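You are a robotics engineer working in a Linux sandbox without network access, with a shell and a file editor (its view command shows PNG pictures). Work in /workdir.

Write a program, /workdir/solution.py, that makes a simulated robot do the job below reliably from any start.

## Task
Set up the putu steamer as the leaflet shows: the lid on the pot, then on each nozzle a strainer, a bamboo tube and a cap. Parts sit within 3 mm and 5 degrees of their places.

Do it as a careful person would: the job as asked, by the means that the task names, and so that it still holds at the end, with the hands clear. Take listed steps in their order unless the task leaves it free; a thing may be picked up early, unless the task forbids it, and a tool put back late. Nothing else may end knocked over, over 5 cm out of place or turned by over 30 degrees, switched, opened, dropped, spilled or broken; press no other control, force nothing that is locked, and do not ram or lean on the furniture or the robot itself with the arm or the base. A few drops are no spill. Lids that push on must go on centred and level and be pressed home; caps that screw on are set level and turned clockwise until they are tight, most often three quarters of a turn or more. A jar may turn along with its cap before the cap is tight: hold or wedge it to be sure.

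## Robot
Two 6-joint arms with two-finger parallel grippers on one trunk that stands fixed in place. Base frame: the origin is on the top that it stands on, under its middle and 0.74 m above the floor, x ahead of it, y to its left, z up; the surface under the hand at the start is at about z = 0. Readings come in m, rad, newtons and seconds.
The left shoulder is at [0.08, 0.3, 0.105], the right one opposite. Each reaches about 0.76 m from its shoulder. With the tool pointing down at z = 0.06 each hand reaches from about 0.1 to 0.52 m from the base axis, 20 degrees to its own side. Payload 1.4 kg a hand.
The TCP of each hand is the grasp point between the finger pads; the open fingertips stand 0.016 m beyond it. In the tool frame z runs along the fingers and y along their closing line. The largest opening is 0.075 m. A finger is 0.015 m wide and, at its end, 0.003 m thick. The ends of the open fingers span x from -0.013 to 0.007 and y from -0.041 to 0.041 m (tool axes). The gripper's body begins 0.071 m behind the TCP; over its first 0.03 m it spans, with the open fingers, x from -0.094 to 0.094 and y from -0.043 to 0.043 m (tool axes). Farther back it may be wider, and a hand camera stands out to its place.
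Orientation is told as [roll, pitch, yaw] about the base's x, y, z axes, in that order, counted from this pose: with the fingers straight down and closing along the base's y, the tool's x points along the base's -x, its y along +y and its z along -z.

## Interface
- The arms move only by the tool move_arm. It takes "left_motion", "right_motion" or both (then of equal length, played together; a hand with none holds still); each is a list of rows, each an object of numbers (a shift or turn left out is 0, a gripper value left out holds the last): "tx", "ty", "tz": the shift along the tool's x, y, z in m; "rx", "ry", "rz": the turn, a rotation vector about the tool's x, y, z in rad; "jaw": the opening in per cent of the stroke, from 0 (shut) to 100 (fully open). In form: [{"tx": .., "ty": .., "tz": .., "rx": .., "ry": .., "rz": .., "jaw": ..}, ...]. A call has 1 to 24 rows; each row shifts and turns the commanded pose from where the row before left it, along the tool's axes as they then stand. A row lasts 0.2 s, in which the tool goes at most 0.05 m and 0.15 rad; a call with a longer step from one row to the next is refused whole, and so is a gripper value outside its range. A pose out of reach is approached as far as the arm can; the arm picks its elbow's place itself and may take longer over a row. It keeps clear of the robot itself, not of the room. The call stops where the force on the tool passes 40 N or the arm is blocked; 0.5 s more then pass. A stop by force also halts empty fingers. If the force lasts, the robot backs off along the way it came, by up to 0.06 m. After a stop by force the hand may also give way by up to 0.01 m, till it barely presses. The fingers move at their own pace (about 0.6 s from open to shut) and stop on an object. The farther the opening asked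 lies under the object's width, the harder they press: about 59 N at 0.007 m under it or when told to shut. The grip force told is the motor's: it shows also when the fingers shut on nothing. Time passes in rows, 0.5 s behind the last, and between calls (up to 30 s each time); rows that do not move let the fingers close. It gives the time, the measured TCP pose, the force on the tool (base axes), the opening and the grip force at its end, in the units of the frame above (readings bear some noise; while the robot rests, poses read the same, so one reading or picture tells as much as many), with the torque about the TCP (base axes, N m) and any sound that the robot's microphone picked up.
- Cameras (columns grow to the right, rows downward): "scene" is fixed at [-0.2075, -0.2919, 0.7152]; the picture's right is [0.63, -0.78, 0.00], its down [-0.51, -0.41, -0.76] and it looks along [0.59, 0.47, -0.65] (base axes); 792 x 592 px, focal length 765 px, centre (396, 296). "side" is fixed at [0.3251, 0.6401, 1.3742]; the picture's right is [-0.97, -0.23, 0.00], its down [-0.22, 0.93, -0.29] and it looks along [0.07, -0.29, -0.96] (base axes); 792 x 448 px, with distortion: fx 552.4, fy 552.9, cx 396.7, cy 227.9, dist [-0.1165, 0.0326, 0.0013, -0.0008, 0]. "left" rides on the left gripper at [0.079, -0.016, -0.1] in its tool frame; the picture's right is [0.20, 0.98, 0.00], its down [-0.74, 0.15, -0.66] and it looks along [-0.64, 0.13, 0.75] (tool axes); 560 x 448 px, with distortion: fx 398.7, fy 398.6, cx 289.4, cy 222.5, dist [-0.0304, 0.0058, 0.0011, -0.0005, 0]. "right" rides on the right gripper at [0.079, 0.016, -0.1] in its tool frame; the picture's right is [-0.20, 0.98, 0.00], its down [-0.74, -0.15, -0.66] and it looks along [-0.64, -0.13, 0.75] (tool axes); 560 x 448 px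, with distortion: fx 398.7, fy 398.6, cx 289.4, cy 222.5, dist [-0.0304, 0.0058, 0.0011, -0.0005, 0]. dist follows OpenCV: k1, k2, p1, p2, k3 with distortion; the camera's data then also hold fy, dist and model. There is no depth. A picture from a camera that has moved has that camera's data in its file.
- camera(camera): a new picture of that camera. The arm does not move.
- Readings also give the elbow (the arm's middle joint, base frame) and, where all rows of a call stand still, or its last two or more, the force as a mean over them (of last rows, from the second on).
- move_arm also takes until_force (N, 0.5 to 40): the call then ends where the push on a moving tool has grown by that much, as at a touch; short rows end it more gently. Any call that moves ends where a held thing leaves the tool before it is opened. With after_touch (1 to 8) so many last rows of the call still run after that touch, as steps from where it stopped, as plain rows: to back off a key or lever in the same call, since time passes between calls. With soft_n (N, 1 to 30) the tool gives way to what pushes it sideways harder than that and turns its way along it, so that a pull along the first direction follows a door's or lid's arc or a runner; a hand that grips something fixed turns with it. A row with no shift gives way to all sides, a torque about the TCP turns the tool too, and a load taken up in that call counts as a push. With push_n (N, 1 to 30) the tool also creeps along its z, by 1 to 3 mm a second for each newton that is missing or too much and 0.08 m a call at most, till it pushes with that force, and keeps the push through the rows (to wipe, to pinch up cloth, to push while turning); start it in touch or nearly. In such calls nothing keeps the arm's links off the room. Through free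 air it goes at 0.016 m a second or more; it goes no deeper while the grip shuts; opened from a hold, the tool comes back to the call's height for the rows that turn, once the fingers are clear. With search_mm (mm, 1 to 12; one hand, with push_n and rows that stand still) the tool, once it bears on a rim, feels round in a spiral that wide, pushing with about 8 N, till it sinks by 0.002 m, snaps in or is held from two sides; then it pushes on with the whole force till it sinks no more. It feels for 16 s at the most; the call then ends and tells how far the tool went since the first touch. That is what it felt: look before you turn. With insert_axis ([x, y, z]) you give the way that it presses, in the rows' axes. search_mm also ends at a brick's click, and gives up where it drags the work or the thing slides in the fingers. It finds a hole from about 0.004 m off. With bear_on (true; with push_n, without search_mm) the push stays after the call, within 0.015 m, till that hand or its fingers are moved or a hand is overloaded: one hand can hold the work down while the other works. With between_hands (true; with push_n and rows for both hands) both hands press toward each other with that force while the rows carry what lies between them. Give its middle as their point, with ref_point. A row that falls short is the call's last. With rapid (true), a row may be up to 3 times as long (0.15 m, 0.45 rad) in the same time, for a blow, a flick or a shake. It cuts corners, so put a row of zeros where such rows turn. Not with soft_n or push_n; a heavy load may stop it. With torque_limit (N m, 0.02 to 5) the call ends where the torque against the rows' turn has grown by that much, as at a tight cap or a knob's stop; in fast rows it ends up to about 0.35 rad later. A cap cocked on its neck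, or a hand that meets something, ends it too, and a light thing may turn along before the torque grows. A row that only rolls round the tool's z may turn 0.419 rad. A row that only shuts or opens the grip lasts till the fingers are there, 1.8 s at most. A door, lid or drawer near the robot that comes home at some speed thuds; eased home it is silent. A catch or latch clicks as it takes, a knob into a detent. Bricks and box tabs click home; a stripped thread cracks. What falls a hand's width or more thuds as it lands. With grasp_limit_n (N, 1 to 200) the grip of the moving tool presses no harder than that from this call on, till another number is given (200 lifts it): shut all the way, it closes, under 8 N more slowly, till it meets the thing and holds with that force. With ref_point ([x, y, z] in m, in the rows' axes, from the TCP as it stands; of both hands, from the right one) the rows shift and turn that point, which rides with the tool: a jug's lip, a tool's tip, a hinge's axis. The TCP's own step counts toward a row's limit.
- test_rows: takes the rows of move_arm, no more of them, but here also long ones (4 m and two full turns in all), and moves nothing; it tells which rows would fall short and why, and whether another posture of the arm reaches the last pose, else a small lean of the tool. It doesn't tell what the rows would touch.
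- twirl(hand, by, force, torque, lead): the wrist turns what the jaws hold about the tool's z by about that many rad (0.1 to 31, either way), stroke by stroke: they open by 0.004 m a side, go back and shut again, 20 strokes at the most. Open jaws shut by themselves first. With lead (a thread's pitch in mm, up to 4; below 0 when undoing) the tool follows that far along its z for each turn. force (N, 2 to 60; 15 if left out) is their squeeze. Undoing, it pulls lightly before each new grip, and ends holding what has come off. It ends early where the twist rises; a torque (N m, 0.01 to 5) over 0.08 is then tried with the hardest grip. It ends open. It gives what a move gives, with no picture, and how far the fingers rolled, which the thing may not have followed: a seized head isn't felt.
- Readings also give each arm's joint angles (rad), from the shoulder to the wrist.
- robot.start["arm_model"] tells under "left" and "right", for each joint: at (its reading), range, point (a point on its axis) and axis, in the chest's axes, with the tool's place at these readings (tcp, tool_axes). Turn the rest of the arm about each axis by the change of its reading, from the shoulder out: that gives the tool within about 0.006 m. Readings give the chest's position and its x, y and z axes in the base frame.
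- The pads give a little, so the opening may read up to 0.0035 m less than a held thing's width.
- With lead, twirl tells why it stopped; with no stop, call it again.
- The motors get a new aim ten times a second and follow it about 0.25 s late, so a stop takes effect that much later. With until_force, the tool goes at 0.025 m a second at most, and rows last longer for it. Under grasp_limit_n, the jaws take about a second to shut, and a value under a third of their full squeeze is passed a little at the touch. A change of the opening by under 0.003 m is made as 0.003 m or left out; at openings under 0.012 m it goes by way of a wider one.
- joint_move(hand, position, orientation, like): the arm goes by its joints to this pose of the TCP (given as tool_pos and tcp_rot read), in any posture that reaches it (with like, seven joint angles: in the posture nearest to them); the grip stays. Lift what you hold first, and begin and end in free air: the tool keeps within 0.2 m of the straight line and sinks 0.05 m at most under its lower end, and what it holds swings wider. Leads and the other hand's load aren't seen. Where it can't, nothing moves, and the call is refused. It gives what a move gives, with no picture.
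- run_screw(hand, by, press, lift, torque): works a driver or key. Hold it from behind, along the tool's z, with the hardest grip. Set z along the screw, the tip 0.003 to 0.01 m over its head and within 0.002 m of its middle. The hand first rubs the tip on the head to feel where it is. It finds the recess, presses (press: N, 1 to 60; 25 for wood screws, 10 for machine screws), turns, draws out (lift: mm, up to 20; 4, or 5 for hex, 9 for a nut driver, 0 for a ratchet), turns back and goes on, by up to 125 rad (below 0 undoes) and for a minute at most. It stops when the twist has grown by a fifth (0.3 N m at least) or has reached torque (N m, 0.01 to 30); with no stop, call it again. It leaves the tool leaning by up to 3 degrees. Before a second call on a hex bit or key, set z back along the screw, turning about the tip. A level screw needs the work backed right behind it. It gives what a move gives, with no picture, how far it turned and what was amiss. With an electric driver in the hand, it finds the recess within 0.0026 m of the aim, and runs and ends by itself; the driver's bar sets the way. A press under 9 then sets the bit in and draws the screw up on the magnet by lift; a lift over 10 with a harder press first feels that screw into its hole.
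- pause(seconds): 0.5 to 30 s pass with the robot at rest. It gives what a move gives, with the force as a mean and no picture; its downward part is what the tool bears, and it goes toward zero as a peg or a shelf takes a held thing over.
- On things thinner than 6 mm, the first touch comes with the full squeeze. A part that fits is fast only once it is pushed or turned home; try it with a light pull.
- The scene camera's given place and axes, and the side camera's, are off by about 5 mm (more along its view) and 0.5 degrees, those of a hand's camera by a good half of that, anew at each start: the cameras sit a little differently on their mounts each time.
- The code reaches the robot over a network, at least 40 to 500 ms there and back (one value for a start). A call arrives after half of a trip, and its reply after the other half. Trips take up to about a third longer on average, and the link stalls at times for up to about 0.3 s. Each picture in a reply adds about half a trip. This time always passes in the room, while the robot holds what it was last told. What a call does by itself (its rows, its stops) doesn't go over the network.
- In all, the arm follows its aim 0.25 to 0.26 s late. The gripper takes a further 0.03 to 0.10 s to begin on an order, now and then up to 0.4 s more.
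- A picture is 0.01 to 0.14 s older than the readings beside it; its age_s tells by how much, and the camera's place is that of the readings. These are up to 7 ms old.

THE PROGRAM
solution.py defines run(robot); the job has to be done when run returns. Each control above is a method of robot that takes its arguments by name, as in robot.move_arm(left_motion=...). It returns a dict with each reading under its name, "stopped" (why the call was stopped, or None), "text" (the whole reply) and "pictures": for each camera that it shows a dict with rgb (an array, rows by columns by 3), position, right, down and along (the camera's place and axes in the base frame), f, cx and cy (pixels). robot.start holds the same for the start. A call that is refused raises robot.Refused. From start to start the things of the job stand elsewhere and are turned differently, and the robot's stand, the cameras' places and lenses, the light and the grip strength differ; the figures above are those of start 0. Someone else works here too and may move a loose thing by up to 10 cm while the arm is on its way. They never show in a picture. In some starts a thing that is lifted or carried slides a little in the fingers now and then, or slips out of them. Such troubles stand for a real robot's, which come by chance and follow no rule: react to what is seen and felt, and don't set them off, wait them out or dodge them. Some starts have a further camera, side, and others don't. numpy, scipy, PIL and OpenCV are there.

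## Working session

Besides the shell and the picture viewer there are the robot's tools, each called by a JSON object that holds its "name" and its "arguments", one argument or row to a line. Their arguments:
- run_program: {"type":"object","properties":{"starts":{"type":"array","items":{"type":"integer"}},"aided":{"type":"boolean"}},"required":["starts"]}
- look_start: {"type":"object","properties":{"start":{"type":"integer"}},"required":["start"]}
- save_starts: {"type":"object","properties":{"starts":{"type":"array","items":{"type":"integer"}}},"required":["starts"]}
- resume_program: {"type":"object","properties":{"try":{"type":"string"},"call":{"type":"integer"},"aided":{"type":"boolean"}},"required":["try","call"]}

Start 0 reads:
time_s: 0.0
left_tool_pos: [0.3987, 0.2964, 0.111]
left_tcp_rot: [-0.005, 0.019, -0.002]
left_wrist_force: [-0.9, -0.9, 0.2]
left_wrist_torque: [-0.01, 0.02, 0.01]
left_finger_gap: 0.075
left_grasp_force: 0.0
left_joint angles: [0.007, 0.452, 0.0, 1.33, 1.381, 1.564, 0.005]
left_elbow: [0.1947, 0.2989, 0.3429]
right_tool_pos: [0.394, -0.2967, 0.1211]
right_tcp_rot: [0.003, 0.047, -0.004]
right_wrist_force: [-0.3, -0.5, 1.4]
right_wrist_torque: [0.0, 0.01, 0.03]
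right_finger_gap: 0.075
right_grasp_force: 0.0
right_joint angles: [0.007, 0.461, 0.0, 1.279, 1.447, 1.567, 0.009]
right_elbow: [0.198, -0.2988, 0.341]
chest position: [0.0001, 0.0001, 0.1048]
chest axes: [[1.0, 0.0, 0.0], [0.0, 1.0, 0.0], [0.0, 0.0, 1.0]]
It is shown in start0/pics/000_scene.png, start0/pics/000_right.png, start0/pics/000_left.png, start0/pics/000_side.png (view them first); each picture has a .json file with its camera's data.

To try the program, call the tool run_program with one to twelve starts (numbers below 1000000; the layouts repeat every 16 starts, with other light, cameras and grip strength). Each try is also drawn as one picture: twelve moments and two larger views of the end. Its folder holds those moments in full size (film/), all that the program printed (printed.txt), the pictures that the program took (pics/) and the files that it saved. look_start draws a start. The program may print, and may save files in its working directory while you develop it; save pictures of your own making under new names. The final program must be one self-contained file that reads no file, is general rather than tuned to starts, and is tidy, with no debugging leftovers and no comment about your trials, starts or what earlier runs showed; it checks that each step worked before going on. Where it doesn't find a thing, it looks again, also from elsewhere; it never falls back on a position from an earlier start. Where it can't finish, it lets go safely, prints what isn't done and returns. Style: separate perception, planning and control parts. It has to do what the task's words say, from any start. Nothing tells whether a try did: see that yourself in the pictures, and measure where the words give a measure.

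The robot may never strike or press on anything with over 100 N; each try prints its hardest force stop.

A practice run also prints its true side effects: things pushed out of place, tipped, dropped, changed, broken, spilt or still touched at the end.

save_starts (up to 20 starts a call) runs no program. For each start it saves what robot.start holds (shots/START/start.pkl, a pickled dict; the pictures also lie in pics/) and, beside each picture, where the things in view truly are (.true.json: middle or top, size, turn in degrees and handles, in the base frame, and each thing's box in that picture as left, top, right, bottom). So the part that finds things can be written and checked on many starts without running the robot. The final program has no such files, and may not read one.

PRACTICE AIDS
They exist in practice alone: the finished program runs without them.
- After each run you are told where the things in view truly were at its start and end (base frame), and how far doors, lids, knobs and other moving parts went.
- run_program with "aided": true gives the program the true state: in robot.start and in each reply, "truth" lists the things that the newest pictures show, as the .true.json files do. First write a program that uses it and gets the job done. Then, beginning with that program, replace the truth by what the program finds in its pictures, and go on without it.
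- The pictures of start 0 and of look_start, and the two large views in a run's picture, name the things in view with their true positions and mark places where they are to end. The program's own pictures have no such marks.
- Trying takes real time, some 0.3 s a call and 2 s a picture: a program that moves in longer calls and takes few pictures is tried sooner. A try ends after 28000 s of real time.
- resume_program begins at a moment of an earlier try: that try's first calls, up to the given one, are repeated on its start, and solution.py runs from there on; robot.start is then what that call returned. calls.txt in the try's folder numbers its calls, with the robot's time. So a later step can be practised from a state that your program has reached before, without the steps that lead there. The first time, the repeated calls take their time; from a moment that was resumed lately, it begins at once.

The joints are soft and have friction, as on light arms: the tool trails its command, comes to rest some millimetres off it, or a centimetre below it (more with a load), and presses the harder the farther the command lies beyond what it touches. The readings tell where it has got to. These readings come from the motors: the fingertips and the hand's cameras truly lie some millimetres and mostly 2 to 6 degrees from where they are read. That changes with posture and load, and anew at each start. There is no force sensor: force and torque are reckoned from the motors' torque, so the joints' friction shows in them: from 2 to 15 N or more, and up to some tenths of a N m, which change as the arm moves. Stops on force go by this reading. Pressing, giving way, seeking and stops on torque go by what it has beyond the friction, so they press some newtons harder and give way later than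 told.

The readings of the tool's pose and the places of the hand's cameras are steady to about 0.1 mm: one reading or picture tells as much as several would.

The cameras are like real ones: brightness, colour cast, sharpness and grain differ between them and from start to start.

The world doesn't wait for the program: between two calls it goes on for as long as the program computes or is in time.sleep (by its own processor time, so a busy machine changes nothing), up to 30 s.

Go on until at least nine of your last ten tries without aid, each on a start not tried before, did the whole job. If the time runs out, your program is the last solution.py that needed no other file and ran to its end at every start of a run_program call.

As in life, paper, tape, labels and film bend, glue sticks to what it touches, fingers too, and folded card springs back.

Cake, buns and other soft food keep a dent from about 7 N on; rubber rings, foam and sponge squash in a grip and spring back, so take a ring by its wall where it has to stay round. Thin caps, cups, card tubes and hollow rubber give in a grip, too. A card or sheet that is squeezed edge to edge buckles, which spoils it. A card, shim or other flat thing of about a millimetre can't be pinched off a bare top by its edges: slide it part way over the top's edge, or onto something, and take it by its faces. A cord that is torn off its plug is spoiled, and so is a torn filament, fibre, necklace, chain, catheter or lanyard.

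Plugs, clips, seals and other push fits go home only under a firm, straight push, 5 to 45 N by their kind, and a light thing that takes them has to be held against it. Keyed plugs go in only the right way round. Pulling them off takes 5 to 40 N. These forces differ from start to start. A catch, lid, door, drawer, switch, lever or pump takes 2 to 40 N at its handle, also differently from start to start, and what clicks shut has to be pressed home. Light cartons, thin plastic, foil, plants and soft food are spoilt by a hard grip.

```bash
cd /workdir; ls -laR . | head -50; cat start0/pics/*.json; nproc; free -g; python3 -c "import numpy, scipy, cv2, PIL; print(numpy.__version__, scipy.__version__, cv2.__version__, PIL.__version__)"; python3 --version
```

```text
.:
total 16
drwxr-xr-x  4 agent agent 4096 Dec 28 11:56 .
drwxr-xr-x 22 root  root  4096 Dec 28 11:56 ..
drwxr-xr-x  2 agent agent 4096 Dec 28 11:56 pics
drwxr-xr-x  3 agent agent 4096 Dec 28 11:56 start0

./pics:
total 8
drwxr-xr-x 2 agent agent 4096 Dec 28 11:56 .
drwxr-xr-x 4 agent agent 4096 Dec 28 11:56 ..

./start0:
total 12
drwxr-xr-x 3 agent agent 4096 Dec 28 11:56 .
drwxr-xr-x 4 agent agent 4096 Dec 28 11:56 ..
drwxr-xr-x 2 agent agent 4096 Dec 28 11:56 pics

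./start0/pics:
total 1900
drwxr-xr-x 2 agent agent   4096 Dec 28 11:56 .
drwxr-xr-x 3 agent agent   4096 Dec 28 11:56 ..
-rw-r--r-- 1 agent agent    278 Jan  1  1970 000_left.json
-rw-r--r-- 1 agent agent 325612 Jan  1  1970 000_left.png
-rw-r--r-- 1 agent agent    279 Jan  1  1970 000_right.json
-rw-r--r-- 1 agent agent 317248 Jan  1  1970 000_right.png
-rw-r--r-- 1 agent agent    198 Jan  1  1970 000_scene.json
-rw-r--r-- 1 agent agent 746335 Jan  1  1970 000_scene.png
-rw-r--r-- 1 agent agent    278 Jan  1  1970 000_side.json
-rw-r--r-- 1 agent agent 520793 Jan  1  1970 000_side.png
{"position": [0.3216, 0.2805, 0.2124], "right": [-0.2007, 0.9796, -0.0038], "down": [0.7511, 0.1563, 0.6414], "along": [0.6289, 0.1259, -0.7672], "f": 398.7, "cx": 289.4, "cy": 222.5, "fy": 398.6, "dist": [-0.0304, 0.0058, 0.0011, -0.0005, 0], "model": "radial", "age_s": 0.054}{"position": [0.3205, -0.2822, 0.2243], "right": [0.2066, 0.9784, -0.0069], "down": [0.7674, -0.1577, 0.6215], "along": [0.607, -0.1336, -0.7834], "f": 398.7, "cx": 289.4, "cy": 222.5, "fy": 398.6, "dist": [-0.0304, 0.0058, 0.0011, -0.0005, 0], "model": "radial", "age_s": 0.031}{"position": [-0.2075, -0.2919, 0.7152], "right": [0.6256, -0.7801, 0.0], "down": [-0.5104, -0.4093, -0.7562], "along": [0.59, 0.4731, -0.6543], "f": 765.4, "cx": 396.0, "cy": 296.0, "age_s": 0.023}{"position": [0.3251, 0.6401, 1.3742], "right": [-0.9741, -0.2263, 0.0], "down": [-0.2164, 0.9313, -0.2929], "along": [0.0663, -0.2853, -0.9562], "f": 552.4, "cx": 396.7, "cy": 227.9, "fy": 552.9, "dist": [-0.1165, 0.0326, 0.0013, -0.0008, 0], "model": "radial", "age_s": 0.051}2
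               total        used        free      shared  buff/cache   available
Mem:               3           0           3           0           0           3
Swap:              0           0           0
2.3.5 1.16.1 4.12.0 12.3.0
Python 3.13.15
```

View /workdir/start0/pics/000_scene.png

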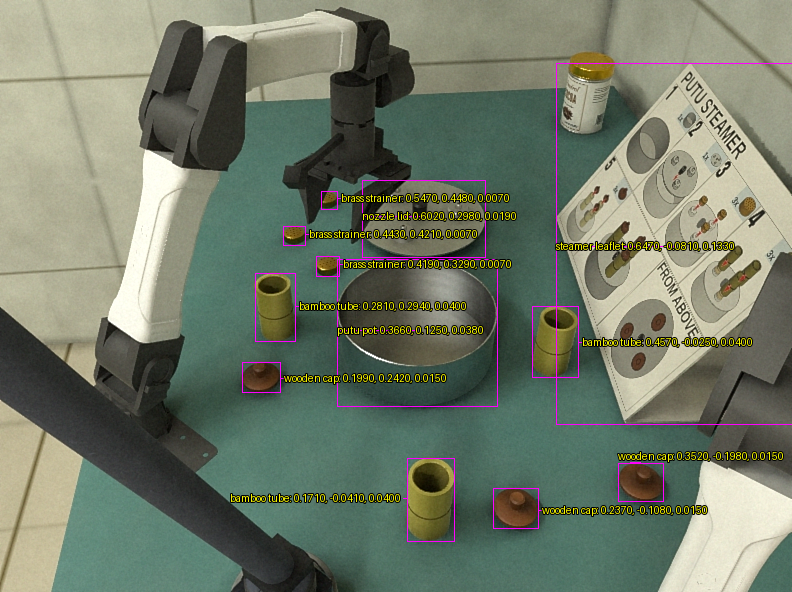

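View /workdir/start0/pics/000_side.png

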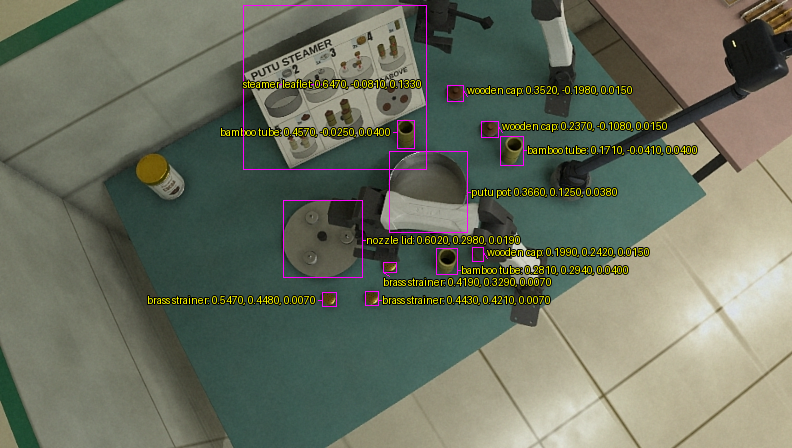

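View /workdir/start0/pics/000_left.png

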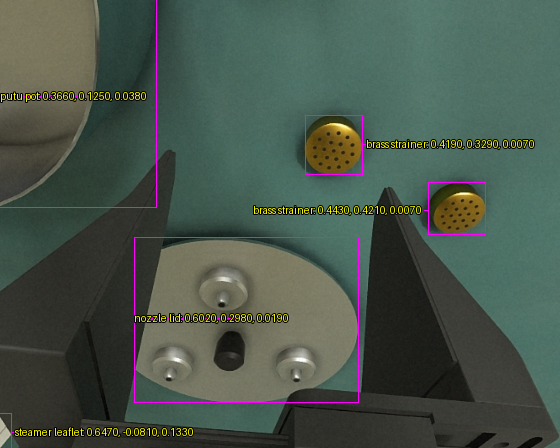

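View /workdir/start0/pics/000_right.png

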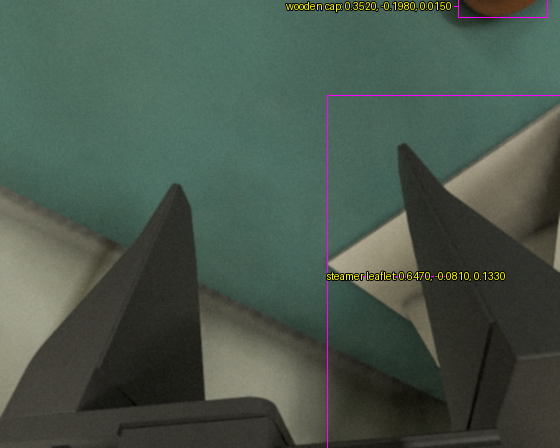

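{"name": "save_starts", "arguments": {
  "starts": [0,1,2,3,4,5,6,7,8,9,10,11,12,13,14,15]
}}

```text
shots/0: start.pkl, pics/000_scene.true.json, pics/000_right.true.json, pics/000_left.true.json, pics/000_side.true.json
shots/1: start.pkl, pics/000_scene.true.json, pics/000_right.true.json, pics/000_left.true.json, pics/000_side.true.json
shots/2: start.pkl, pics/000_scene.true.json, pics/000_right.true.json, pics/000_left.true.json, pics/000_side.true.json
shots/3: start.pkl, pics/000_scene.true.json, pics/000_right.true.json, pics/000_left.true.json, pics/000_side.true.json
shots/4: start.pkl, pics/000_scene.true.json, pics/000_right.true.json, pics/000_left.true.json, pics/000_side.true.json
shots/5: start.pkl, pics/000_scene.true.json, pics/000_right.true.json, pics/000_left.true.json, pics/000_side.true.json
shots/6: start.pkl, pics/000_scene.true.json, pics/000_right.true.json, pics/000_left.true.json, pics/000_side.true.json
shots/7: start.pkl, pics/000_scene.true.json, pics/000_right.true.json, pics/000_left.true.json, pics/000_side.true.json
shots/8: start.pkl, pics/000_scene.true.json, pics/000_right.true.json, pics/000_left.true.json, pics/000_side.true.json
shots/9: start.pkl, pics/000_scene.true.json, pics/000_right.true.json, pics/000_left.true.json, pics/000_side.true.json
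shots/10: start.pkl, pics/000_scene.true.json, pics/000_right.true.json, pics/000_left.true.json, pics/000_side.true.json
shots/11: start.pkl, pics/000_scene.true.json, pics/000_right.true.json, pics/000_left.true.json, pics/000_side.true.json
shots/12: start.pkl, pics/000_scene.true.json, pics/000_right.true.json, pics/000_left.true.json, pics/000_side.true.json
shots/13: start.pkl, pics/000_scene.true.json, pics/000_right.true.json, pics/000_left.true.json, pics/000_side.true.json
shots/14: start.pkl, pics/000_scene.true.json, pics/000_right.true.json, pics/000_left.true.json, pics/000_side.true.json
shots/15: start.pkl, pics/000_scene.true.json, pics/000_right.true.json, pics/000_left.true.json, pics/000_side.true.json
```

```bash
cd /workdir; ls shots/0 shots/0/pics; cat shots/0/pics/000_scene.true.json; echo; python3 -c "
import pickle, numpy as np
s=pickle.load(open('shots/0/start.pkl','rb'))
for k,v in s.items():
    if k=='pictures':
        for c,p in v.items(): print(c,{a:(b if a!='rgb' else b.shape) for a,b in p.items()})
    else: print(k,':',v)
"
```

```text
shots/0:
pics
start.pkl

shots/0/pics:
000_left.json
000_left.png
000_left.true.json
000_right.json
000_right.png
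000_right.true.json
000_scene.json
000_scene.png
000_scene.true.json
000_side.json
000_side.png
000_side.true.json
{"time_s": 0.0, "things": [{"name": "putu pot", "centre": [0.366, 0.125, 0.038], "size": [0.2, 0.2, 0.075], "yaw": -50.0, "tilt": 0, "foot_top_z": [0.0, 0.075], "box": [337, 259, 497, 406]}, {"name": "nozzle lid", "centre": [0.602, 0.298, 0.019], "size": [0.208, 0.208, 0.037], "yaw": -137.0, "tilt": 0, "foot_top_z": [0.0, 0.037], "box": [362, 180, 485, 257]}, {"name": "brass strainer", "centre": [0.419, 0.329, 0.007], "size": [0.032, 0.032, 0.013], "yaw": -87.0, "tilt": 0, "foot_top_z": [0.0, 0.013], "box": [316, 256, 339, 276]}, {"name": "bamboo tube", "centre": [0.281, 0.294, 0.04], "size": [0.046, 0.046, 0.08], "yaw": 68.0, "tilt": 0, "foot_top_z": [0.0, 0.08], "box": [255, 273, 295, 341]}, {"name": "wooden cap", "centre": [0.199, 0.242, 0.015], "size": [0.047, 0.047, 0.03], "yaw": 131.0, "tilt": 0, "foot_top_z": [0.0, 0.03], "box": [242, 362, 280, 392]}, {"name": "brass strainer", "centre": [0.443, 0.421, 0.007], "size": [0.032, 0.032, 0.013], "yaw": 110.0, "tilt": 0, "foot_top_z": [0.0, 0.013], "box": [283, 226, 305, 245]}, {"name": "bamboo tube", "centre": [0.457, -0.025, 0.04], "size": [0.046, 0.046, 0.08], "yaw": 98.0, "tilt": 0, "foot_top_z": [0.0, 0.08], "box": [532, 306, 578, 377]}, {"name": "wooden cap", "centre": [0.352, -0.198, 0.015], "size": [0.047, 0.047, 0.03], "yaw": 115.0, "tilt": 0, "foot_top_z": [0.0, 0.03], "box": [618, 463, 663, 501]}, {"name": "brass strainer", "centre": [0.547, 0.448, 0.007], "size": [0.032, 0.032, 0.013], "yaw": 150.0, "tilt": 0, "foot_top_z": [0.0, 0.013], "box": [321, 191, 337, 209]}, {"name": "bamboo tube", "centre": [0.171, -0.041, 0.04], "size": [0.046, 0.046, 0.08], "yaw": -98.0, "tilt": 0, "foot_top_z": [0.0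, 0.08], "box": [407, 458, 454, 541]}, {"name": "wooden cap", "centre": [0.237, -0.108, 0.015], "size": [0.047, 0.047, 0.03], "yaw": -82.0, "tilt": 0, "foot_top_z": [0.0, 0.03], "box": [493, 488, 538, 528]}, {"name": "steamer leaflet", "centre": [0.647, -0.081, 0.133], "size": [0.42, 0.193, 0.265], "yaw": -139.0, "tilt": 0, "foot_top_z": [0.0, 0.265], "box": [556, 63, 792, 424]}]}
stopped : None
text : time_s: 0.0
left_tool_pos: [0.3987, 0.2964, 0.111]
left_tcp_rot: [-0.005, 0.019, -0.002]
left_wrist_force: [-0.9, -0.9, 0.2]
left_wrist_torque: [-0.01, 0.02, 0.01]
left_finger_gap: 0.075
left_grasp_force: 0.0
left_joint angles: [0.007, 0.452, 0.0, 1.33, 1.381, 1.564, 0.005]
left_elbow: [0.1947, 0.2989, 0.3429]
right_tool_pos: [0.394, -0.2967, 0.1211]
right_tcp_rot: [0.003, 0.047, -0.004]
right_wrist_force: [-0.3, -0.5, 1.4]
right_wrist_torque: [0.0, 0.01, 0.03]
right_finger_gap: 0.075
right_grasp_force: 0.0
right_joint angles: [0.007, 0.461, 0.0, 1.279, 1.447, 1.567, 0.009]
right_elbow: [0.198, -0.2988, 0.341]
chest position: [0.0001, 0.0001, 0.1048]
chest axes: [[1.0, 0.0, 0.0], [0.0, 1.0, 0.0], [0.0, 0.0, 1.0]]
time_s : 0.0
left_tool_pos : [0.3987, 0.2964, 0.111]
left_tcp_rot : [-0.005, 0.019, -0.002]
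left_wrist_force : [-0.9, -0.9, 0.2]
left_wrist_torque : [-0.01, 0.02, 0.01]
left_finger_gap : 0.075
left_grasp_force : 0.0
left_joint angles : [0.007, 0.452, 0.0, 1.33, 1.381, 1.564, 0.005]
left_elbow : [0.1947, 0.2989, 0.3429]
right_tool_pos : [0.394, -0.2967, 0.1211]
right_tcp_rot : [0.003, 0.047, -0.004]
right_wrist_force : [-0.3, -0.5, 1.4]
right_wrist_torque : [0.0, 0.01, 0.03]
right_finger_gap : 0.075
right_grasp_force : 0.0
right_joint angles : [0.007, 0.461, 0.0, 1.279, 1.447, 1.567, 0.009]
right_elbow : [0.198, -0.2988, 0.341]
chest position : [0.0001, 0.0001, 0.1048]
chest axes : [[1.0, 0.0, 0.0], [0.0, 1.0, 0.0], [0.0, 0.0, 1.0]]
scene {'position': array([-0.2075, -0.2919,  0.7152]), 'right': array([ 0.6256, -0.7801,  0.    ]), 'down': array([-0.5104, -0.4093, -0.7562]), 'along': array([ 0.59  ,  0.4731, -0.6543]), 'f': 765.4, 'cx': 396.0, 'cy': 296.0, 'age_s': 0.023, 'rgb': (592, 792, 3)}
right {'position': array([ 0.3205, -0.2822,  0.2243]), 'right': array([ 0.2066,  0.9784, -0.0069]), 'down': array([ 0.7674, -0.1577,  0.6215]), 'along': array([ 0.607 , -0.1336, -0.7834]), 'f': 398.7, 'cx': 289.4, 'cy': 222.5, 'fy': 398.6, 'dist': array([-0.0304,  0.0058,  0.0011, -0.0005,  0.    ]), 'model': 'radial', 'age_s': 0.031, 'rgb': (448, 560, 3)}
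left {'position': array([0.3216, 0.2805, 0.2124]), 'right': array([-0.2007,  0.9796, -0.0038]), 'down': array([0.7511, 0.1563, 0.6414]), 'along': array([ 0.6289,  0.1259, -0.7672]), 'f': 398.7, 'cx': 289.4, 'cy': 222.5, 'fy': 398.6, 'dist': array([-0.0304,  0.0058,  0.0011, -0.0005,  0.    ]), 'model': 'radial', 'age_s': 0.054, 'rgb': (448, 560, 3)}
side {'position': array([0.3251, 0.6401, 1.3742]), 'right': array([-0.9741, -0.2263,  0.    ]), 'down': array([-0.2164,  0.9313, -0.2929]), 'along': array([ 0.0663, -0.2853, -0.9562]), 'f': 552.4, 'cx': 396.7, 'cy': 227.9, 'fy': 552.9, 'dist': array([-0.1165,  0.0326,  0.0013, -0.0008,  0.    ]), 'model': 'radial', 'age_s': 0.051, 'rgb': (448, 792, 3)}
arm_model : {'left': {'at': [0.00716, 0.45134, 0.0, 1.32942, 1.38056, 1.56451, 0.00559], 'range': [[-2.58309, 3.01942], [-1.53589, 2.05949], [0.0, 0.0], [0.03491, 3.05433], [-1.53589, 1.53589], [0.03491, 3.10669], [-2.05949, 2.05949]], 'point': [[0.06, 0.3, -0.0409], [0.08, 0.2998, 0.0], [0.08, 0.2998, 0.0], [0.1951, 0.299, 0.2376], [0.4473, 0.2972, 0.2452], [0.4853, 0.2969, 0.1705], [0.4451, 0.297, 0.136]], 'axis': [[0.0, 0.0, -1.0], [0.0072, 1.0, 0.0], [0.0, 0.0, 0.0], [0.0072, 1.0, 0.0], [0.0072, 1.0, 0.0], [0.9998, -0.0072, -0.0196], [0.0197, 0.0061, 0.9998]], 'slides': [False, False, False, False, False, False, False], 'tcp': [0.3985, 0.2963, 0.0059], 'tool_axes': [[-0.9998, 0.0017, 0.0197], [0.0016, 1.0, -0.0061], [-0.0197, -0.0061, -0.9998]]}, 'right': {'at': [0.00611, 0.46147, 0.0, 1.27968, 1.44723, 1.56661, 0.0096], 'range': [[-2.58309, 3.01942], [-1.53589, 2.05949], [0.0, 0.0], [0.03491, 3.05433], [-1.53589, 1.53589], [0.03491, 3.10669], [-2.05949, 2.05949]], 'point': [[0.06, -0.3, -0.0409], [0.08, -0.2999, 0.0], [0.08, -0.2999, 0.0], [0.1976, -0.2991, 0.2364], [0.4492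, -0.2976, 0.254], [0.4852, -0.2974, 0.1782], [0.4441, -0.2975, 0.1448]], 'axis': [[0.0, 0.0, 1.0], [-0.0061, 1.0, 0.0], [0.0, 0.0, 0.0], [-0.0061, 1.0, 0.0], [-0.0061, 1.0, 0.0], [-0.9989, -0.0061, 0.0467], [-0.0468, 0.004, -0.9989]], 'slides': [False, False, False, False, False, False, False], 'tcp': [0.394, -0.2968, 0.016], 'tool_axes': [[-0.9989, 0.0034, 0.0468], [0.0036, 1.0, 0.0038], [-0.0468, 0.004, -0.9989]]}}
```

```bash
cd /workdir; mkdir -p v; python3 -c "
import pickle, numpy as np, cv2, json
ims=[]
for i in range(16):
    s=pickle.load(open(f'shots/{i}/start.pkl','rb'))
    p=s['pictures']
    print(i, list(p.keys()), p['scene']['position'], p['scene']['along'], p['scene']['f'], p['scene']['rgb'].shape, p['scene'].get('dist'), p['left']['f'],p['left']['rgb'].shape, s['left_tool_pos'], s['right_tool_pos'], s['chest position'])
    ims.append(cv2.resize(p['scene']['rgb'][:,:,::-1],(792,592)))
for k in range(4):
    g=np.vstack([np.hstack(ims[4*k:4*k+2]),np.hstack(ims[4*k+2:4*k+4])])
    cv2.imwrite(f'v/scenes{k}.png',g)
for i in range(16):
    seen={}
    import glob
    for f in glob.glob(f'shots/{i}/pics/*.true.json'):
        for t in json.load(open(f))['things']:
            seen[(t['name'],tuple(t['centre']))]=t
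    print('--',i)
    for k in sorted(seen): print('  ',k[0],k[1],seen[k]['size'],seen[k]['yaw'],seen[k]['tilt'], {a:b for a,b in seen[k].items() if a not in ('name','centre','size','yaw','tilt','box','foot_top_z')})
"
```

```text
0 ['scene', 'right', 'left', 'side'] [-0.2075 -0.2919  0.7152] [ 0.59    0.4731 -0.6543] 765.4 (592, 792, 3) None 398.7 (448, 560, 3) [0.3987, 0.2964, 0.111] [0.394, -0.2967, 0.1211] [0.0001, 0.0001, 0.1048]
1 ['scene', 'right', 'left', 'side'] [1.1703 0.0052 0.8006] [-0.643   0.1275 -0.7552] 621.6 (592, 792, 3) None 398.7 (448, 560, 3) [0.3964, 0.2969, 0.1118] [0.384, -0.2217, 0.1213] [0.0, -0.0, 0.105]
2 ['scene', 'right', 'left', 'side'] [-0.2496 -0.222   0.7914] [ 0.6519  0.4099 -0.6379] 811.3 (592, 792, 3) None 398.7 (448, 560, 3) [0.397, 0.2965, 0.1092] [0.3976, -0.2964, 0.1173] [-0.0001, 0.0, 0.105]
3 ['scene', 'right', 'left', 'side'] [0.5624 0.8646 1.007 ] [-0.1629 -0.4645 -0.8704] 571.2 (592, 792, 3) None 398.7 (448, 560, 3) [0.1883, 0.6292, 0.109] [0.3978, -0.2972, 0.118] [-0.0, 0.0001, 0.1051]
4 ['scene', 'right', 'left', 'side'] [ 0.0065 -0.3803  0.8497] [ 0.3437  0.5946 -0.7268] 773.9 (592, 792, 3) None 398.7 (448, 560, 3) [0.3978, 0.2968, 0.11] [0.3975, -0.2967, 0.1178] [-0.0, 0.0001, 0.1048]
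5 ['scene', 'right', 'left', 'side'] [-1.4639 -0.1715  1.4011] [ 0.7978  0.2044 -0.5672] 813.3 (592, 792, 3) None 398.7 (448, 560, 3) [0.3975, 0.2964, 0.1135] [0.3955, -0.2983, 0.1222] [-0.0, 0.0001, 0.105]
6 ['scene', 'right', 'left', 'side'] [-0.2099  0.0965  0.9902] [ 0.5168  0.0738 -0.8529] 688.8 (592, 792, 3) None 398.7 (448, 560, 3) [0.1874, 0.6295, 0.1107] [0.3958, -0.297, 0.1199] [-0.0001, 0.0, 0.1051]
7 ['scene', 'right', 'left', 'side'] [-0.1424 -0.4871  1.1892] [ 0.355   0.5259 -0.773 ] 813.3 (592, 792, 3) None 398.7 (448, 560, 3) [0.3953, 0.2967, 0.1158] [0.3972, -0.2969, 0.1237] [0.0002, -0.0, 0.1051]
8 ['scene', 'right', 'left', 'side'] [-0.1791 -0.1895  0.8116] [ 0.5354  0.3812 -0.7537] 776.1 (592, 792, 3) None 398.7 (448, 560, 3) [0.398, 0.2968, 0.1098] [0.3975, -0.2966, 0.118] [0.0001, 0.0001, 0.105]
9 ['scene', 'right', 'left', 'side'] [0.3733 0.9693 0.9114] [ 0.0797 -0.6349 -0.7685] 676.7 (592, 792, 3) None 398.7 (448, 560, 3) [0.1868, 0.628, 0.1139] [0.3058, -0.2972, 0.124] [-0.0001, 0.0001, 0.1048]
10 ['scene', 'right', 'left', 'side'] [-0.1871  0.2093  0.7925] [ 0.5833 -0.2657 -0.7676] 813.3 (592, 792, 3) None 398.7 (448, 560, 3) [0.3967, 0.2968, 0.1103] [0.3875, -0.2206, 0.1185] [-0.0002, -0.0002, 0.1049]
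11 ['scene', 'right', 'left', 'side'] [-0.3055 -0.3111  0.7161] [ 0.5587  0.5118 -0.6526] 774.2 (592, 792, 3) None 398.7 (448, 560, 3) [0.3964, 0.2969, 0.1161] [0.3052, -0.2973, 0.1245] [0.0, -0.0001, 0.1051]
12 ['scene', 'right', 'left', 'side'] [0.5507 0.8417 0.9204] [-0.1073 -0.5378 -0.8362] 732.7 (592, 792, 3) None 398.7 (448, 560, 3) [0.1876, 0.6282, 0.109] [0.398, -0.2966, 0.1182] [0.0, 0.0001, 0.1051]
13 ['scene', 'right', 'left', 'side'] [0.7184 0.8414 0.9096] [-0.3449 -0.5209 -0.7808] 666.2 (592, 792, 3) None 398.7 (448, 560, 3) [0.1867, 0.6286, 0.1096] [0.3977, -0.2968, 0.1183] [-0.0, -0.0001, 0.1049]
14 ['scene', 'right', 'left', 'side'] [0.4118 1.068  0.7687] [ 0.0876 -0.7835 -0.6152] 813.3 (592, 792, 3) None 398.7 (448, 560, 3) [0.3958, 0.2969, 0.1135] [0.3066, -0.297, 0.1213] [0.0002, -0.0, 0.1049]
15 ['scene', 'right', 'left', 'side'] [0.5714 1.014  0.9637] [-0.1948 -0.5919 -0.7821] 776.4 (592, 792, 3) None 398.7 (448, 560, 3) [0.1869, 0.6282, 0.1111] [0.3975, -0.2969, 0.1176] [0.0, -0.0, 0.105]
-- 0
   bamboo tube (0.171, -0.041, 0.04) [0.046, 0.046, 0.08] -98.0 0 {}
   bamboo tube (0.281, 0.294, 0.04) [0.046, 0.046, 0.08] 68.0 0 {}
   bamboo tube (0.457, -0.025, 0.04) [0.046, 0.046, 0.08] 98.0 0 {}
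   brass strainer (0.419, 0.329, 0.007) [0.032, 0.032, 0.013] -87.0 0 {}
   brass strainer (0.443, 0.421, 0.007) [0.032, 0.032, 0.013] 110.0 0 {}
   brass strainer (0.547, 0.448, 0.007) [0.032, 0.032, 0.013] 150.0 0 {}
   nozzle lid (0.602, 0.298, 0.019) [0.208, 0.208, 0.037] -137.0 0 {}
   putu pot (0.366, 0.125, 0.038) [0.2, 0.2, 0.075] -50.0 0 {}
   steamer leaflet (0.647, -0.081, 0.133) [0.42, 0.193, 0.265] -139.0 0 {}
   wooden cap (0.199, 0.242, 0.015) [0.047, 0.047, 0.03] 131.0 0 {}
   wooden cap (0.237, -0.108, 0.015) [0.047, 0.047, 0.03] -82.0 0 {}
   wooden cap (0.352, -0.198, 0.015) [0.047, 0.047, 0.03] 115.0 0 {}
-- 1
   bamboo tube (0.155, -0.041, 0.04) [0.046, 0.046, 0.08] -170.0 0 {}
   bamboo tube (0.252, -0.049, 0.04) [0.046, 0.046, 0.08] -72.0 0 {}
   bamboo tube (0.391, -0.014, 0.04) [0.046, 0.046, 0.08] -118.0 0 {}
   brass strainer (0.453, -0.147, 0.007) [0.032, 0.032, 0.013] 133.0 0 {}
   brass strainer (0.593, 0.167, 0.007) [0.032, 0.032, 0.013] 57.0 0 {}
   brass strainer (0.758, 0.181, 0.007) [0.032, 0.032, 0.013] 173.0 0 {}
   nozzle lid (0.729, -0.06, 0.019) [0.208, 0.208, 0.037] 170.0 0 {}
   putu pot (0.4, 0.193, 0.038) [0.2, 0.2, 0.075] -8.0 0 {}
   steamer leaflet (0.473, -0.346, 0.133) [0.42, 0.193, 0.265] -170.0 0 {}
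   wooden cap (0.073, 0.09, 0.015) [0.047, 0.047, 0.03] -134.0 0 {}
   wooden cap (0.192, 0.042, 0.015) [0.047, 0.047, 0.03] -8.0 0 {}
   wooden cap (0.202, 0.2, 0.015) [0.047, 0.047, 0.03] -86.0 0 {}
-- 2
   bamboo tube (0.23, 0.067, 0.04) [0.046, 0.046, 0.08] 85.0 0 {}
   bamboo tube (0.312, 0.026, 0.04) [0.046, 0.046, 0.08] -7.0 0 {}
   bamboo tube (0.408, -0.017, 0.04) [0.046, 0.046, 0.08] 172.0 0 {}
   brass strainer (0.276, 0.343, 0.007) [0.032, 0.032, 0.013] 125.0 0 {}
   brass strainer (0.502, 0.322, 0.007) [0.032, 0.032, 0.013] 18.0 0 {}
   brass strainer (0.587, 0.549, 0.007) [0.032, 0.032, 0.013] -55.0 0 {}
   nozzle lid (0.665, 0.38, 0.019) [0.208, 0.208, 0.037] -127.0 0 {}
   putu pot (0.409, 0.199, 0.038) [0.2, 0.2, 0.075] -135.0 0 {}
   steamer leaflet (0.694, 0.04, 0.133) [0.42, 0.193, 0.265] -132.0 0 {}
   wooden cap (0.153, 0.175, 0.015) [0.047, 0.047, 0.03] 106.0 0 {}
   wooden cap (0.271, 0.134, 0.015) [0.047, 0.047, 0.03] -42.0 0 {}
   wooden cap (0.459, -0.136, 0.015) [0.047, 0.047, 0.03] 66.0 0 {}
-- 3
   bamboo tube (0.104, 0.094, 0.04) [0.046, 0.046, 0.08] 127.0 0 {}
   bamboo tube (0.302, 0.205, 0.04) [0.046, 0.046, 0.08] -167.0 0 {}
   bamboo tube (0.372, 0.034, 0.04) [0.046, 0.046, 0.08] 117.0 0 {}
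   brass strainer (0.499, 0.484, 0.007) [0.032, 0.032, 0.013] -155.0 0 {}
   brass strainer (0.573, 0.655, 0.007) [0.032, 0.032, 0.013] -36.0 0 {}
   brass strainer (0.604, 0.576, 0.007) [0.032, 0.032, 0.013] 160.0 0 {}
   nozzle lid (0.676, 0.427, 0.019) [0.208, 0.208, 0.037] 134.0 0 {}
   putu pot (0.456, 0.286, 0.038) [0.2, 0.2, 0.075] -124.0 0 {}
   steamer leaflet (0.659, 0.032, 0.133) [0.42, 0.193, 0.265] -134.0 0 {}
   wooden cap (0.151, 0.18, 0.015) [0.047, 0.047, 0.03] -128.0 0 {}
   wooden cap (0.253, 0.118, 0.015) [0.047, 0.047, 0.03] -5.0 0 {}
   wooden cap (0.292, -0.041, 0.015) [0.047, 0.047, 0.03] 147.0 0 {}
-- 4
   bamboo tube (0.121, 0.082, 0.04) [0.046, 0.046, 0.08] -64.0 0 {}
   bamboo tube (0.347, -0.112, 0.04) [0.046, 0.046, 0.08] -170.0 0 {}
   bamboo tube (0.48, 0.197, 0.04) [0.046, 0.046, 0.08] -48.0 0 {}
   brass strainer (0.439, 0.47, 0.007) [0.032, 0.032, 0.013] 120.0 0 {}
   brass strainer (0.455, 0.097, 0.007) [0.032, 0.032, 0.013] 109.0 0 {}
   brass strainer (0.536, 0.154, 0.007) [0.032, 0.032, 0.013] 155.0 0 {}
   nozzle lid (0.643, 0.386, 0.019) [0.208, 0.208, 0.037] -57.0 0 {}
   putu pot (0.356, 0.316, 0.038) [0.2, 0.2, 0.075] 141.0 0 {}
   steamer leaflet (0.673, 0.044, 0.133) [0.42, 0.193, 0.265] -137.0 0 {}
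   wooden cap (0.248, -0.008, 0.015) [0.047, 0.047, 0.03] -133.0 0 {}
   wooden cap (0.269, 0.09, 0.015) [0.047, 0.047, 0.03] 109.0 0 {}
   wooden cap (0.344, 0.048, 0.015) [0.047, 0.047, 0.03] -138.0 0 {}
-- 5
   bamboo tube (0.234, 0.007, 0.04) [0.046, 0.046, 0.08] 134.0 0 {}
   bamboo tube (0.385, -0.032, 0.04) [0.046, 0.046, 0.08] -141.0 0 {}
   bamboo tube (0.513, 0.106, 0.04) [0.046, 0.046, 0.08] -158.0 0 {}
   brass strainer (0.226, 0.143, 0.007) [0.032, 0.032, 0.013] 107.0 0 {}
   brass strainer (0.437, 0.454, 0.007) [0.032, 0.032, 0.013] 78.0 0 {}
   brass strainer (0.498, 0.512, 0.007) [0.032, 0.032, 0.013] 160.0 0 {}
   nozzle lid (0.612, 0.324, 0.019) [0.208, 0.208, 0.037] -134.0 0 {}
   putu pot (0.351, 0.244, 0.038) [0.2, 0.2, 0.075] -132.0 0 {}
   steamer leaflet (0.573, -0.1, 0.133) [0.42, 0.193, 0.265] -146.0 0 {}
   wooden cap (0.128, 0.027, 0.015) [0.047, 0.047, 0.03] 154.0 0 {}
   wooden cap (0.16, 0.27, 0.015) [0.047, 0.047, 0.03] -89.0 0 {}
   wooden cap (0.207, -0.127, 0.015) [0.047, 0.047, 0.03] -19.0 0 {}
-- 6
   bamboo tube (0.207, 0.134, 0.04) [0.046, 0.046, 0.08] -92.0 0 {}
   bamboo tube (0.212, -0.048, 0.04) [0.046, 0.046, 0.08] 40.0 0 {}
   bamboo tube (0.289, 0.047, 0.04) [0.046, 0.046, 0.08] -75.0 0 {}
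   brass strainer (0.429, 0.548, 0.007) [0.032, 0.032, 0.013] 39.0 0 {}
   brass strainer (0.48, 0.429, 0.007) [0.032, 0.032, 0.013] -16.0 0 {}
   brass strainer (0.536, 0.597, 0.007) [0.032, 0.032, 0.013] 159.0 0 {}
   nozzle lid (0.683, 0.403, 0.019) [0.208, 0.208, 0.037] -136.0 0 {}
   putu pot (0.351, 0.329, 0.038) [0.2, 0.2, 0.075] 133.0 0 {}
   steamer leaflet (0.553, 0.022, 0.133) [0.42, 0.193, 0.265] -123.0 0 {}
   wooden cap (0.055, 0.098, 0.015) [0.047, 0.047, 0.03] -156.0 0 {}
   wooden cap (0.162, 0.362, 0.015) [0.047, 0.047, 0.03] 64.0 0 {}
   wooden cap (0.407, 0.157, 0.015) [0.047, 0.047, 0.03] -160.0 0 {}
-- 7
   bamboo tube (0.208, 0.171, 0.04) [0.046, 0.046, 0.08] -113.0 0 {}
   bamboo tube (0.235, -0.11, 0.04) [0.046, 0.046, 0.08] -126.0 0 {}
   bamboo tube (0.452, 0.133, 0.04) [0.046, 0.046, 0.08] 143.0 0 {}
   brass strainer (0.465, 0.466, 0.007) [0.032, 0.032, 0.013] -143.0 0 {}
   brass strainer (0.485, 0.571, 0.007) [0.032, 0.032, 0.013] 39.0 0 {}
   brass strainer (0.575, 0.17, 0.007) [0.032, 0.032, 0.013] 168.0 0 {}
   nozzle lid (0.691, 0.378, 0.019) [0.208, 0.208, 0.037] -131.0 0 {}
   putu pot (0.376, 0.306, 0.038) [0.2, 0.2, 0.075] -41.0 0 {}
   steamer leaflet (0.646, -0.059, 0.133) [0.42, 0.193, 0.265] -139.0 0 {}
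   wooden cap (0.344, -0.072, 0.015) [0.047, 0.047, 0.03] -148.0 0 {}
   wooden cap (0.354, 0.077, 0.015) [0.047, 0.047, 0.03] 167.0 0 {}
   wooden cap (0.437, -0.029, 0.015) [0.047, 0.047, 0.03] 28.0 0 {}
-- 8
   bamboo tube (0.063, 0.085, 0.04) [0.046, 0.046, 0.08] -127.0 0 {}
   bamboo tube (0.179, 0.024, 0.04) [0.046, 0.046, 0.08] 54.0 0 {}
   bamboo tube (0.534, 0.146, 0.04) [0.046, 0.046, 0.08] 22.0 0 {}
   brass strainer (0.265, 0.098, 0.007) [0.032, 0.032, 0.013] 18.0 0 {}
   brass strainer (0.424, 0.442, 0.007) [0.032, 0.032, 0.013] -101.0 0 {}
   brass strainer (0.47, 0.372, 0.007) [0.032, 0.032, 0.013] -148.0 0 {}
   nozzle lid (0.646, 0.315, 0.019) [0.208, 0.208, 0.037] -128.0 0 {}
   putu pot (0.389, 0.238, 0.038) [0.2, 0.2, 0.075] 46.0 0 {}
   steamer leaflet (0.683, -0.032, 0.133) [0.42, 0.193, 0.265] -135.0 0 {}
   wooden cap (0.257, -0.025, 0.015) [0.047, 0.047, 0.03] 170.0 0 {}
   wooden cap (0.411, -0.058, 0.015) [0.047, 0.047, 0.03] -26.0 0 {}
   wooden cap (0.43, 0.051, 0.015) [0.047, 0.047, 0.03] 170.0 0 {}
-- 9
   bamboo tube (0.296, -0.091, 0.04) [0.046, 0.046, 0.08] -71.0 0 {}
   bamboo tube (0.342, -0.029, 0.04) [0.046, 0.046, 0.08] 72.0 0 {}
   bamboo tube (0.564, 0.177, 0.04) [0.046, 0.046, 0.08] 138.0 0 {}
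   brass strainer (0.381, 0.379, 0.007) [0.032, 0.032, 0.013] 23.0 0 {}
   brass strainer (0.486, 0.564, 0.007) [0.032, 0.032, 0.013] -80.0 0 {}
   brass strainer (0.625, 0.572, 0.007) [0.032, 0.032, 0.013] 115.0 0 {}
   nozzle lid (0.662, 0.334, 0.019) [0.208, 0.208, 0.037] -126.0 0 {}
   putu pot (0.274, 0.24, 0.038) [0.2, 0.2, 0.075] -27.0 0 {}
   steamer leaflet (0.589, -0.117, 0.133) [0.42, 0.193, 0.265] -127.0 0 {}
   wooden cap (0.162, -0.137, 0.015) [0.047, 0.047, 0.03] 166.0 0 {}
   wooden cap (0.197, 0.062, 0.015) [0.047, 0.047, 0.03] -115.0 0 {}
   wooden cap (0.46, 0.407, 0.015) [0.047, 0.047, 0.03] -68.0 0 {}
-- 10
   bamboo tube (0.125, -0.003, 0.04) [0.046, 0.046, 0.08] 143.0 0 {}
   bamboo tube (0.186, 0.172, 0.04) [0.046, 0.046, 0.08] 3.0 0 {}
   bamboo tube (0.189, -0.174, 0.04) [0.046, 0.046, 0.08] 168.0 0 {}
   brass strainer (0.201, -0.08, 0.007) [0.032, 0.032, 0.013] 50.0 0 {}
   brass strainer (0.506, 0.143, 0.007) [0.032, 0.032, 0.013] 107.0 0 {}
   brass strainer (0.634, 0.126, 0.007) [0.032, 0.032, 0.013] -12.0 0 {}
   nozzle lid (0.664, -0.042, 0.019) [0.208, 0.208, 0.037] 174.0 0 {}
   putu pot (0.394, 0.001, 0.038) [0.2, 0.2, 0.075] 179.0 0 {}
   steamer leaflet (0.444, -0.347, 0.133) [0.42, 0.193, 0.265] -172.0 0 {}
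   wooden cap (0.219, -0.001, 0.015) [0.047, 0.047, 0.03] 1.0 0 {}
   wooden cap (0.327, 0.201, 0.015) [0.047, 0.047, 0.03] 47.0 0 {}
   wooden cap (0.417, -0.158, 0.015) [0.047, 0.047, 0.03] 142.0 0 {}
-- 11
   bamboo tube (0.249, -0.041, 0.04) [0.046, 0.046, 0.08] 157.0 0 {}
   bamboo tube (0.28, 0.291, 0.04) [0.046, 0.046, 0.08] -35.0 0 {}
   bamboo tube (0.419, -0.029, 0.04) [0.046, 0.046, 0.08] -169.0 0 {}
   brass strainer (0.138, 0.199, 0.007) [0.032, 0.032, 0.013] 21.0 0 {}
   brass strainer (0.3, 0.397, 0.007) [0.032, 0.032, 0.013] -16.0 0 {}
   brass strainer (0.473, 0.409, 0.007) [0.032, 0.032, 0.013] -39.0 0 {}
   nozzle lid (0.588, 0.252, 0.019) [0.208, 0.208, 0.037] -138.0 0 {}
   putu pot (0.338, 0.129, 0.038) [0.2, 0.2, 0.075] -135.0 0 {}
   steamer leaflet (0.548, -0.144, 0.133) [0.42, 0.193, 0.265] -133.0 0 {}
   wooden cap (0.085, 0.114, 0.015) [0.047, 0.047, 0.03] -33.0 0 {}
   wooden cap (0.13, -0.102, 0.015) [0.047, 0.047, 0.03] 152.0 0 {}
   wooden cap (0.305, -0.153, 0.015) [0.047, 0.047, 0.03] 67.0 0 {}
-- 12
   bamboo tube (0.131, -0.087, 0.04) [0.046, 0.046, 0.08] 0.0 0 {}
   bamboo tube (0.173, 0.239, 0.04) [0.046, 0.046, 0.08] -60.0 0 {}
   bamboo tube (0.304, 0.115, 0.04) [0.046, 0.046, 0.08] -157.0 0 {}
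   brass strainer (0.485, 0.586, 0.007) [0.032, 0.032, 0.013] -90.0 0 {}
   brass strainer (0.496, 0.474, 0.007) [0.032, 0.032, 0.013] -48.0 0 {}
   brass strainer (0.555, 0.531, 0.007) [0.032, 0.032, 0.013] 145.0 0 {}
   nozzle lid (0.627, 0.383, 0.019) [0.208, 0.208, 0.037] -132.0 0 {}
   putu pot (0.409, 0.27, 0.038) [0.2, 0.2, 0.075] -135.0 0 {}
   steamer leaflet (0.653, 0.029, 0.133) [0.42, 0.193, 0.265] -127.0 0 {}
   wooden cap (0.181, -0.002, 0.015) [0.047, 0.047, 0.03] -146.0 0 {}
   wooden cap (0.198, 0.369, 0.015) [0.047, 0.047, 0.03] -151.0 0 {}
   wooden cap (0.225, 0.169, 0.015) [0.047, 0.047, 0.03] 95.0 0 {}
-- 13
   bamboo tube (0.106, 0.128, 0.04) [0.046, 0.046, 0.08] -21.0 0 {}
   bamboo tube (0.15, 0.075, 0.04) [0.046, 0.046, 0.08] -42.0 0 {}
   bamboo tube (0.3, 0.394, 0.04) [0.046, 0.046, 0.08] 114.0 0 {}
   brass strainer (0.371, 0.372, 0.007) [0.032, 0.032, 0.013] 148.0 0 {}
   brass strainer (0.414, 0.466, 0.007) [0.032, 0.032, 0.013] 32.0 0 {}
   brass strainer (0.517, 0.583, 0.007) [0.032, 0.032, 0.013] 75.0 0 {}
   nozzle lid (0.564, 0.339, 0.019) [0.208, 0.208, 0.037] -147.0 0 {}
   putu pot (0.387, 0.159, 0.038) [0.2, 0.2, 0.075] -52.0 0 {}
   steamer leaflet (0.609, -0.018, 0.133) [0.42, 0.193, 0.265] -144.0 0 {}
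   wooden cap (0.193, 0.251, 0.015) [0.047, 0.047, 0.03] 59.0 0 {}
   wooden cap (0.208, 0.033, 0.015) [0.047, 0.047, 0.03] 138.0 0 {}
   wooden cap (0.266, -0.039, 0.015) [0.047, 0.047, 0.03] 60.0 0 {}
-- 14
   bamboo tube (0.176, -0.142, 0.04) [0.046, 0.046, 0.08] 110.0 0 {}
   bamboo tube (0.389, -0.037, 0.04) [0.046, 0.046, 0.08] -82.0 0 {}
   bamboo tube (0.505, 0.072, 0.04) [0.046, 0.046, 0.08] 134.0 0 {}
   brass strainer (0.446, 0.49, 0.007) [0.032, 0.032, 0.013] 33.0 0 {}
   brass strainer (0.496, 0.412, 0.007) [0.032, 0.032, 0.013] 81.0 0 {}
   brass strainer (0.572, 0.151, 0.007) [0.032, 0.032, 0.013] -82.0 0 {}
   nozzle lid (0.712, 0.355, 0.019) [0.208, 0.208, 0.037] -131.0 0 {}
   putu pot (0.379, 0.192, 0.038) [0.2, 0.2, 0.075] -33.0 0 {}
   steamer leaflet (0.588, -0.082, 0.133) [0.42, 0.193, 0.265] -134.0 0 {}
   wooden cap (0.114, 0.063, 0.015) [0.047, 0.047, 0.03] -71.0 0 {}
   wooden cap (0.246, -0.015, 0.015) [0.047, 0.047, 0.03] -14.0 0 {}
   wooden cap (0.306, -0.113, 0.015) [0.047, 0.047, 0.03] 176.0 0 {}
-- 15
   bamboo tube (0.283, -0.046, 0.04) [0.046, 0.046, 0.08] -176.0 0 {}
   bamboo tube (0.348, 0.172, 0.04) [0.046, 0.046, 0.08] -165.0 0 {}
   bamboo tube (0.57, 0.269, 0.04) [0.046, 0.046, 0.08] 170.0 0 {}
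   brass strainer (0.33, 0.582, 0.007) [0.032, 0.032, 0.013] 103.0 0 {}
   brass strainer (0.425, 0.617, 0.007) [0.032, 0.032, 0.013] 174.0 0 {}
   brass strainer (0.474, 0.403, 0.007) [0.032, 0.032, 0.013] 27.0 0 {}
   nozzle lid (0.662, 0.433, 0.019) [0.208, 0.208, 0.037] -130.0 0 {}
   putu pot (0.287, 0.344, 0.038) [0.2, 0.2, 0.075] -141.0 0 {}
   steamer leaflet (0.644, 0.031, 0.133) [0.42, 0.193, 0.265] -130.0 0 {}
   wooden cap (0.136, 0.04, 0.015) [0.047, 0.047, 0.03] -44.0 0 {}
   wooden cap (0.149, 0.189, 0.015) [0.047, 0.047, 0.03] 113.0 0 {}
   wooden cap (0.397, 0.49, 0.015) [0.047, 0.047, 0.03] 61.0 0 {}
```

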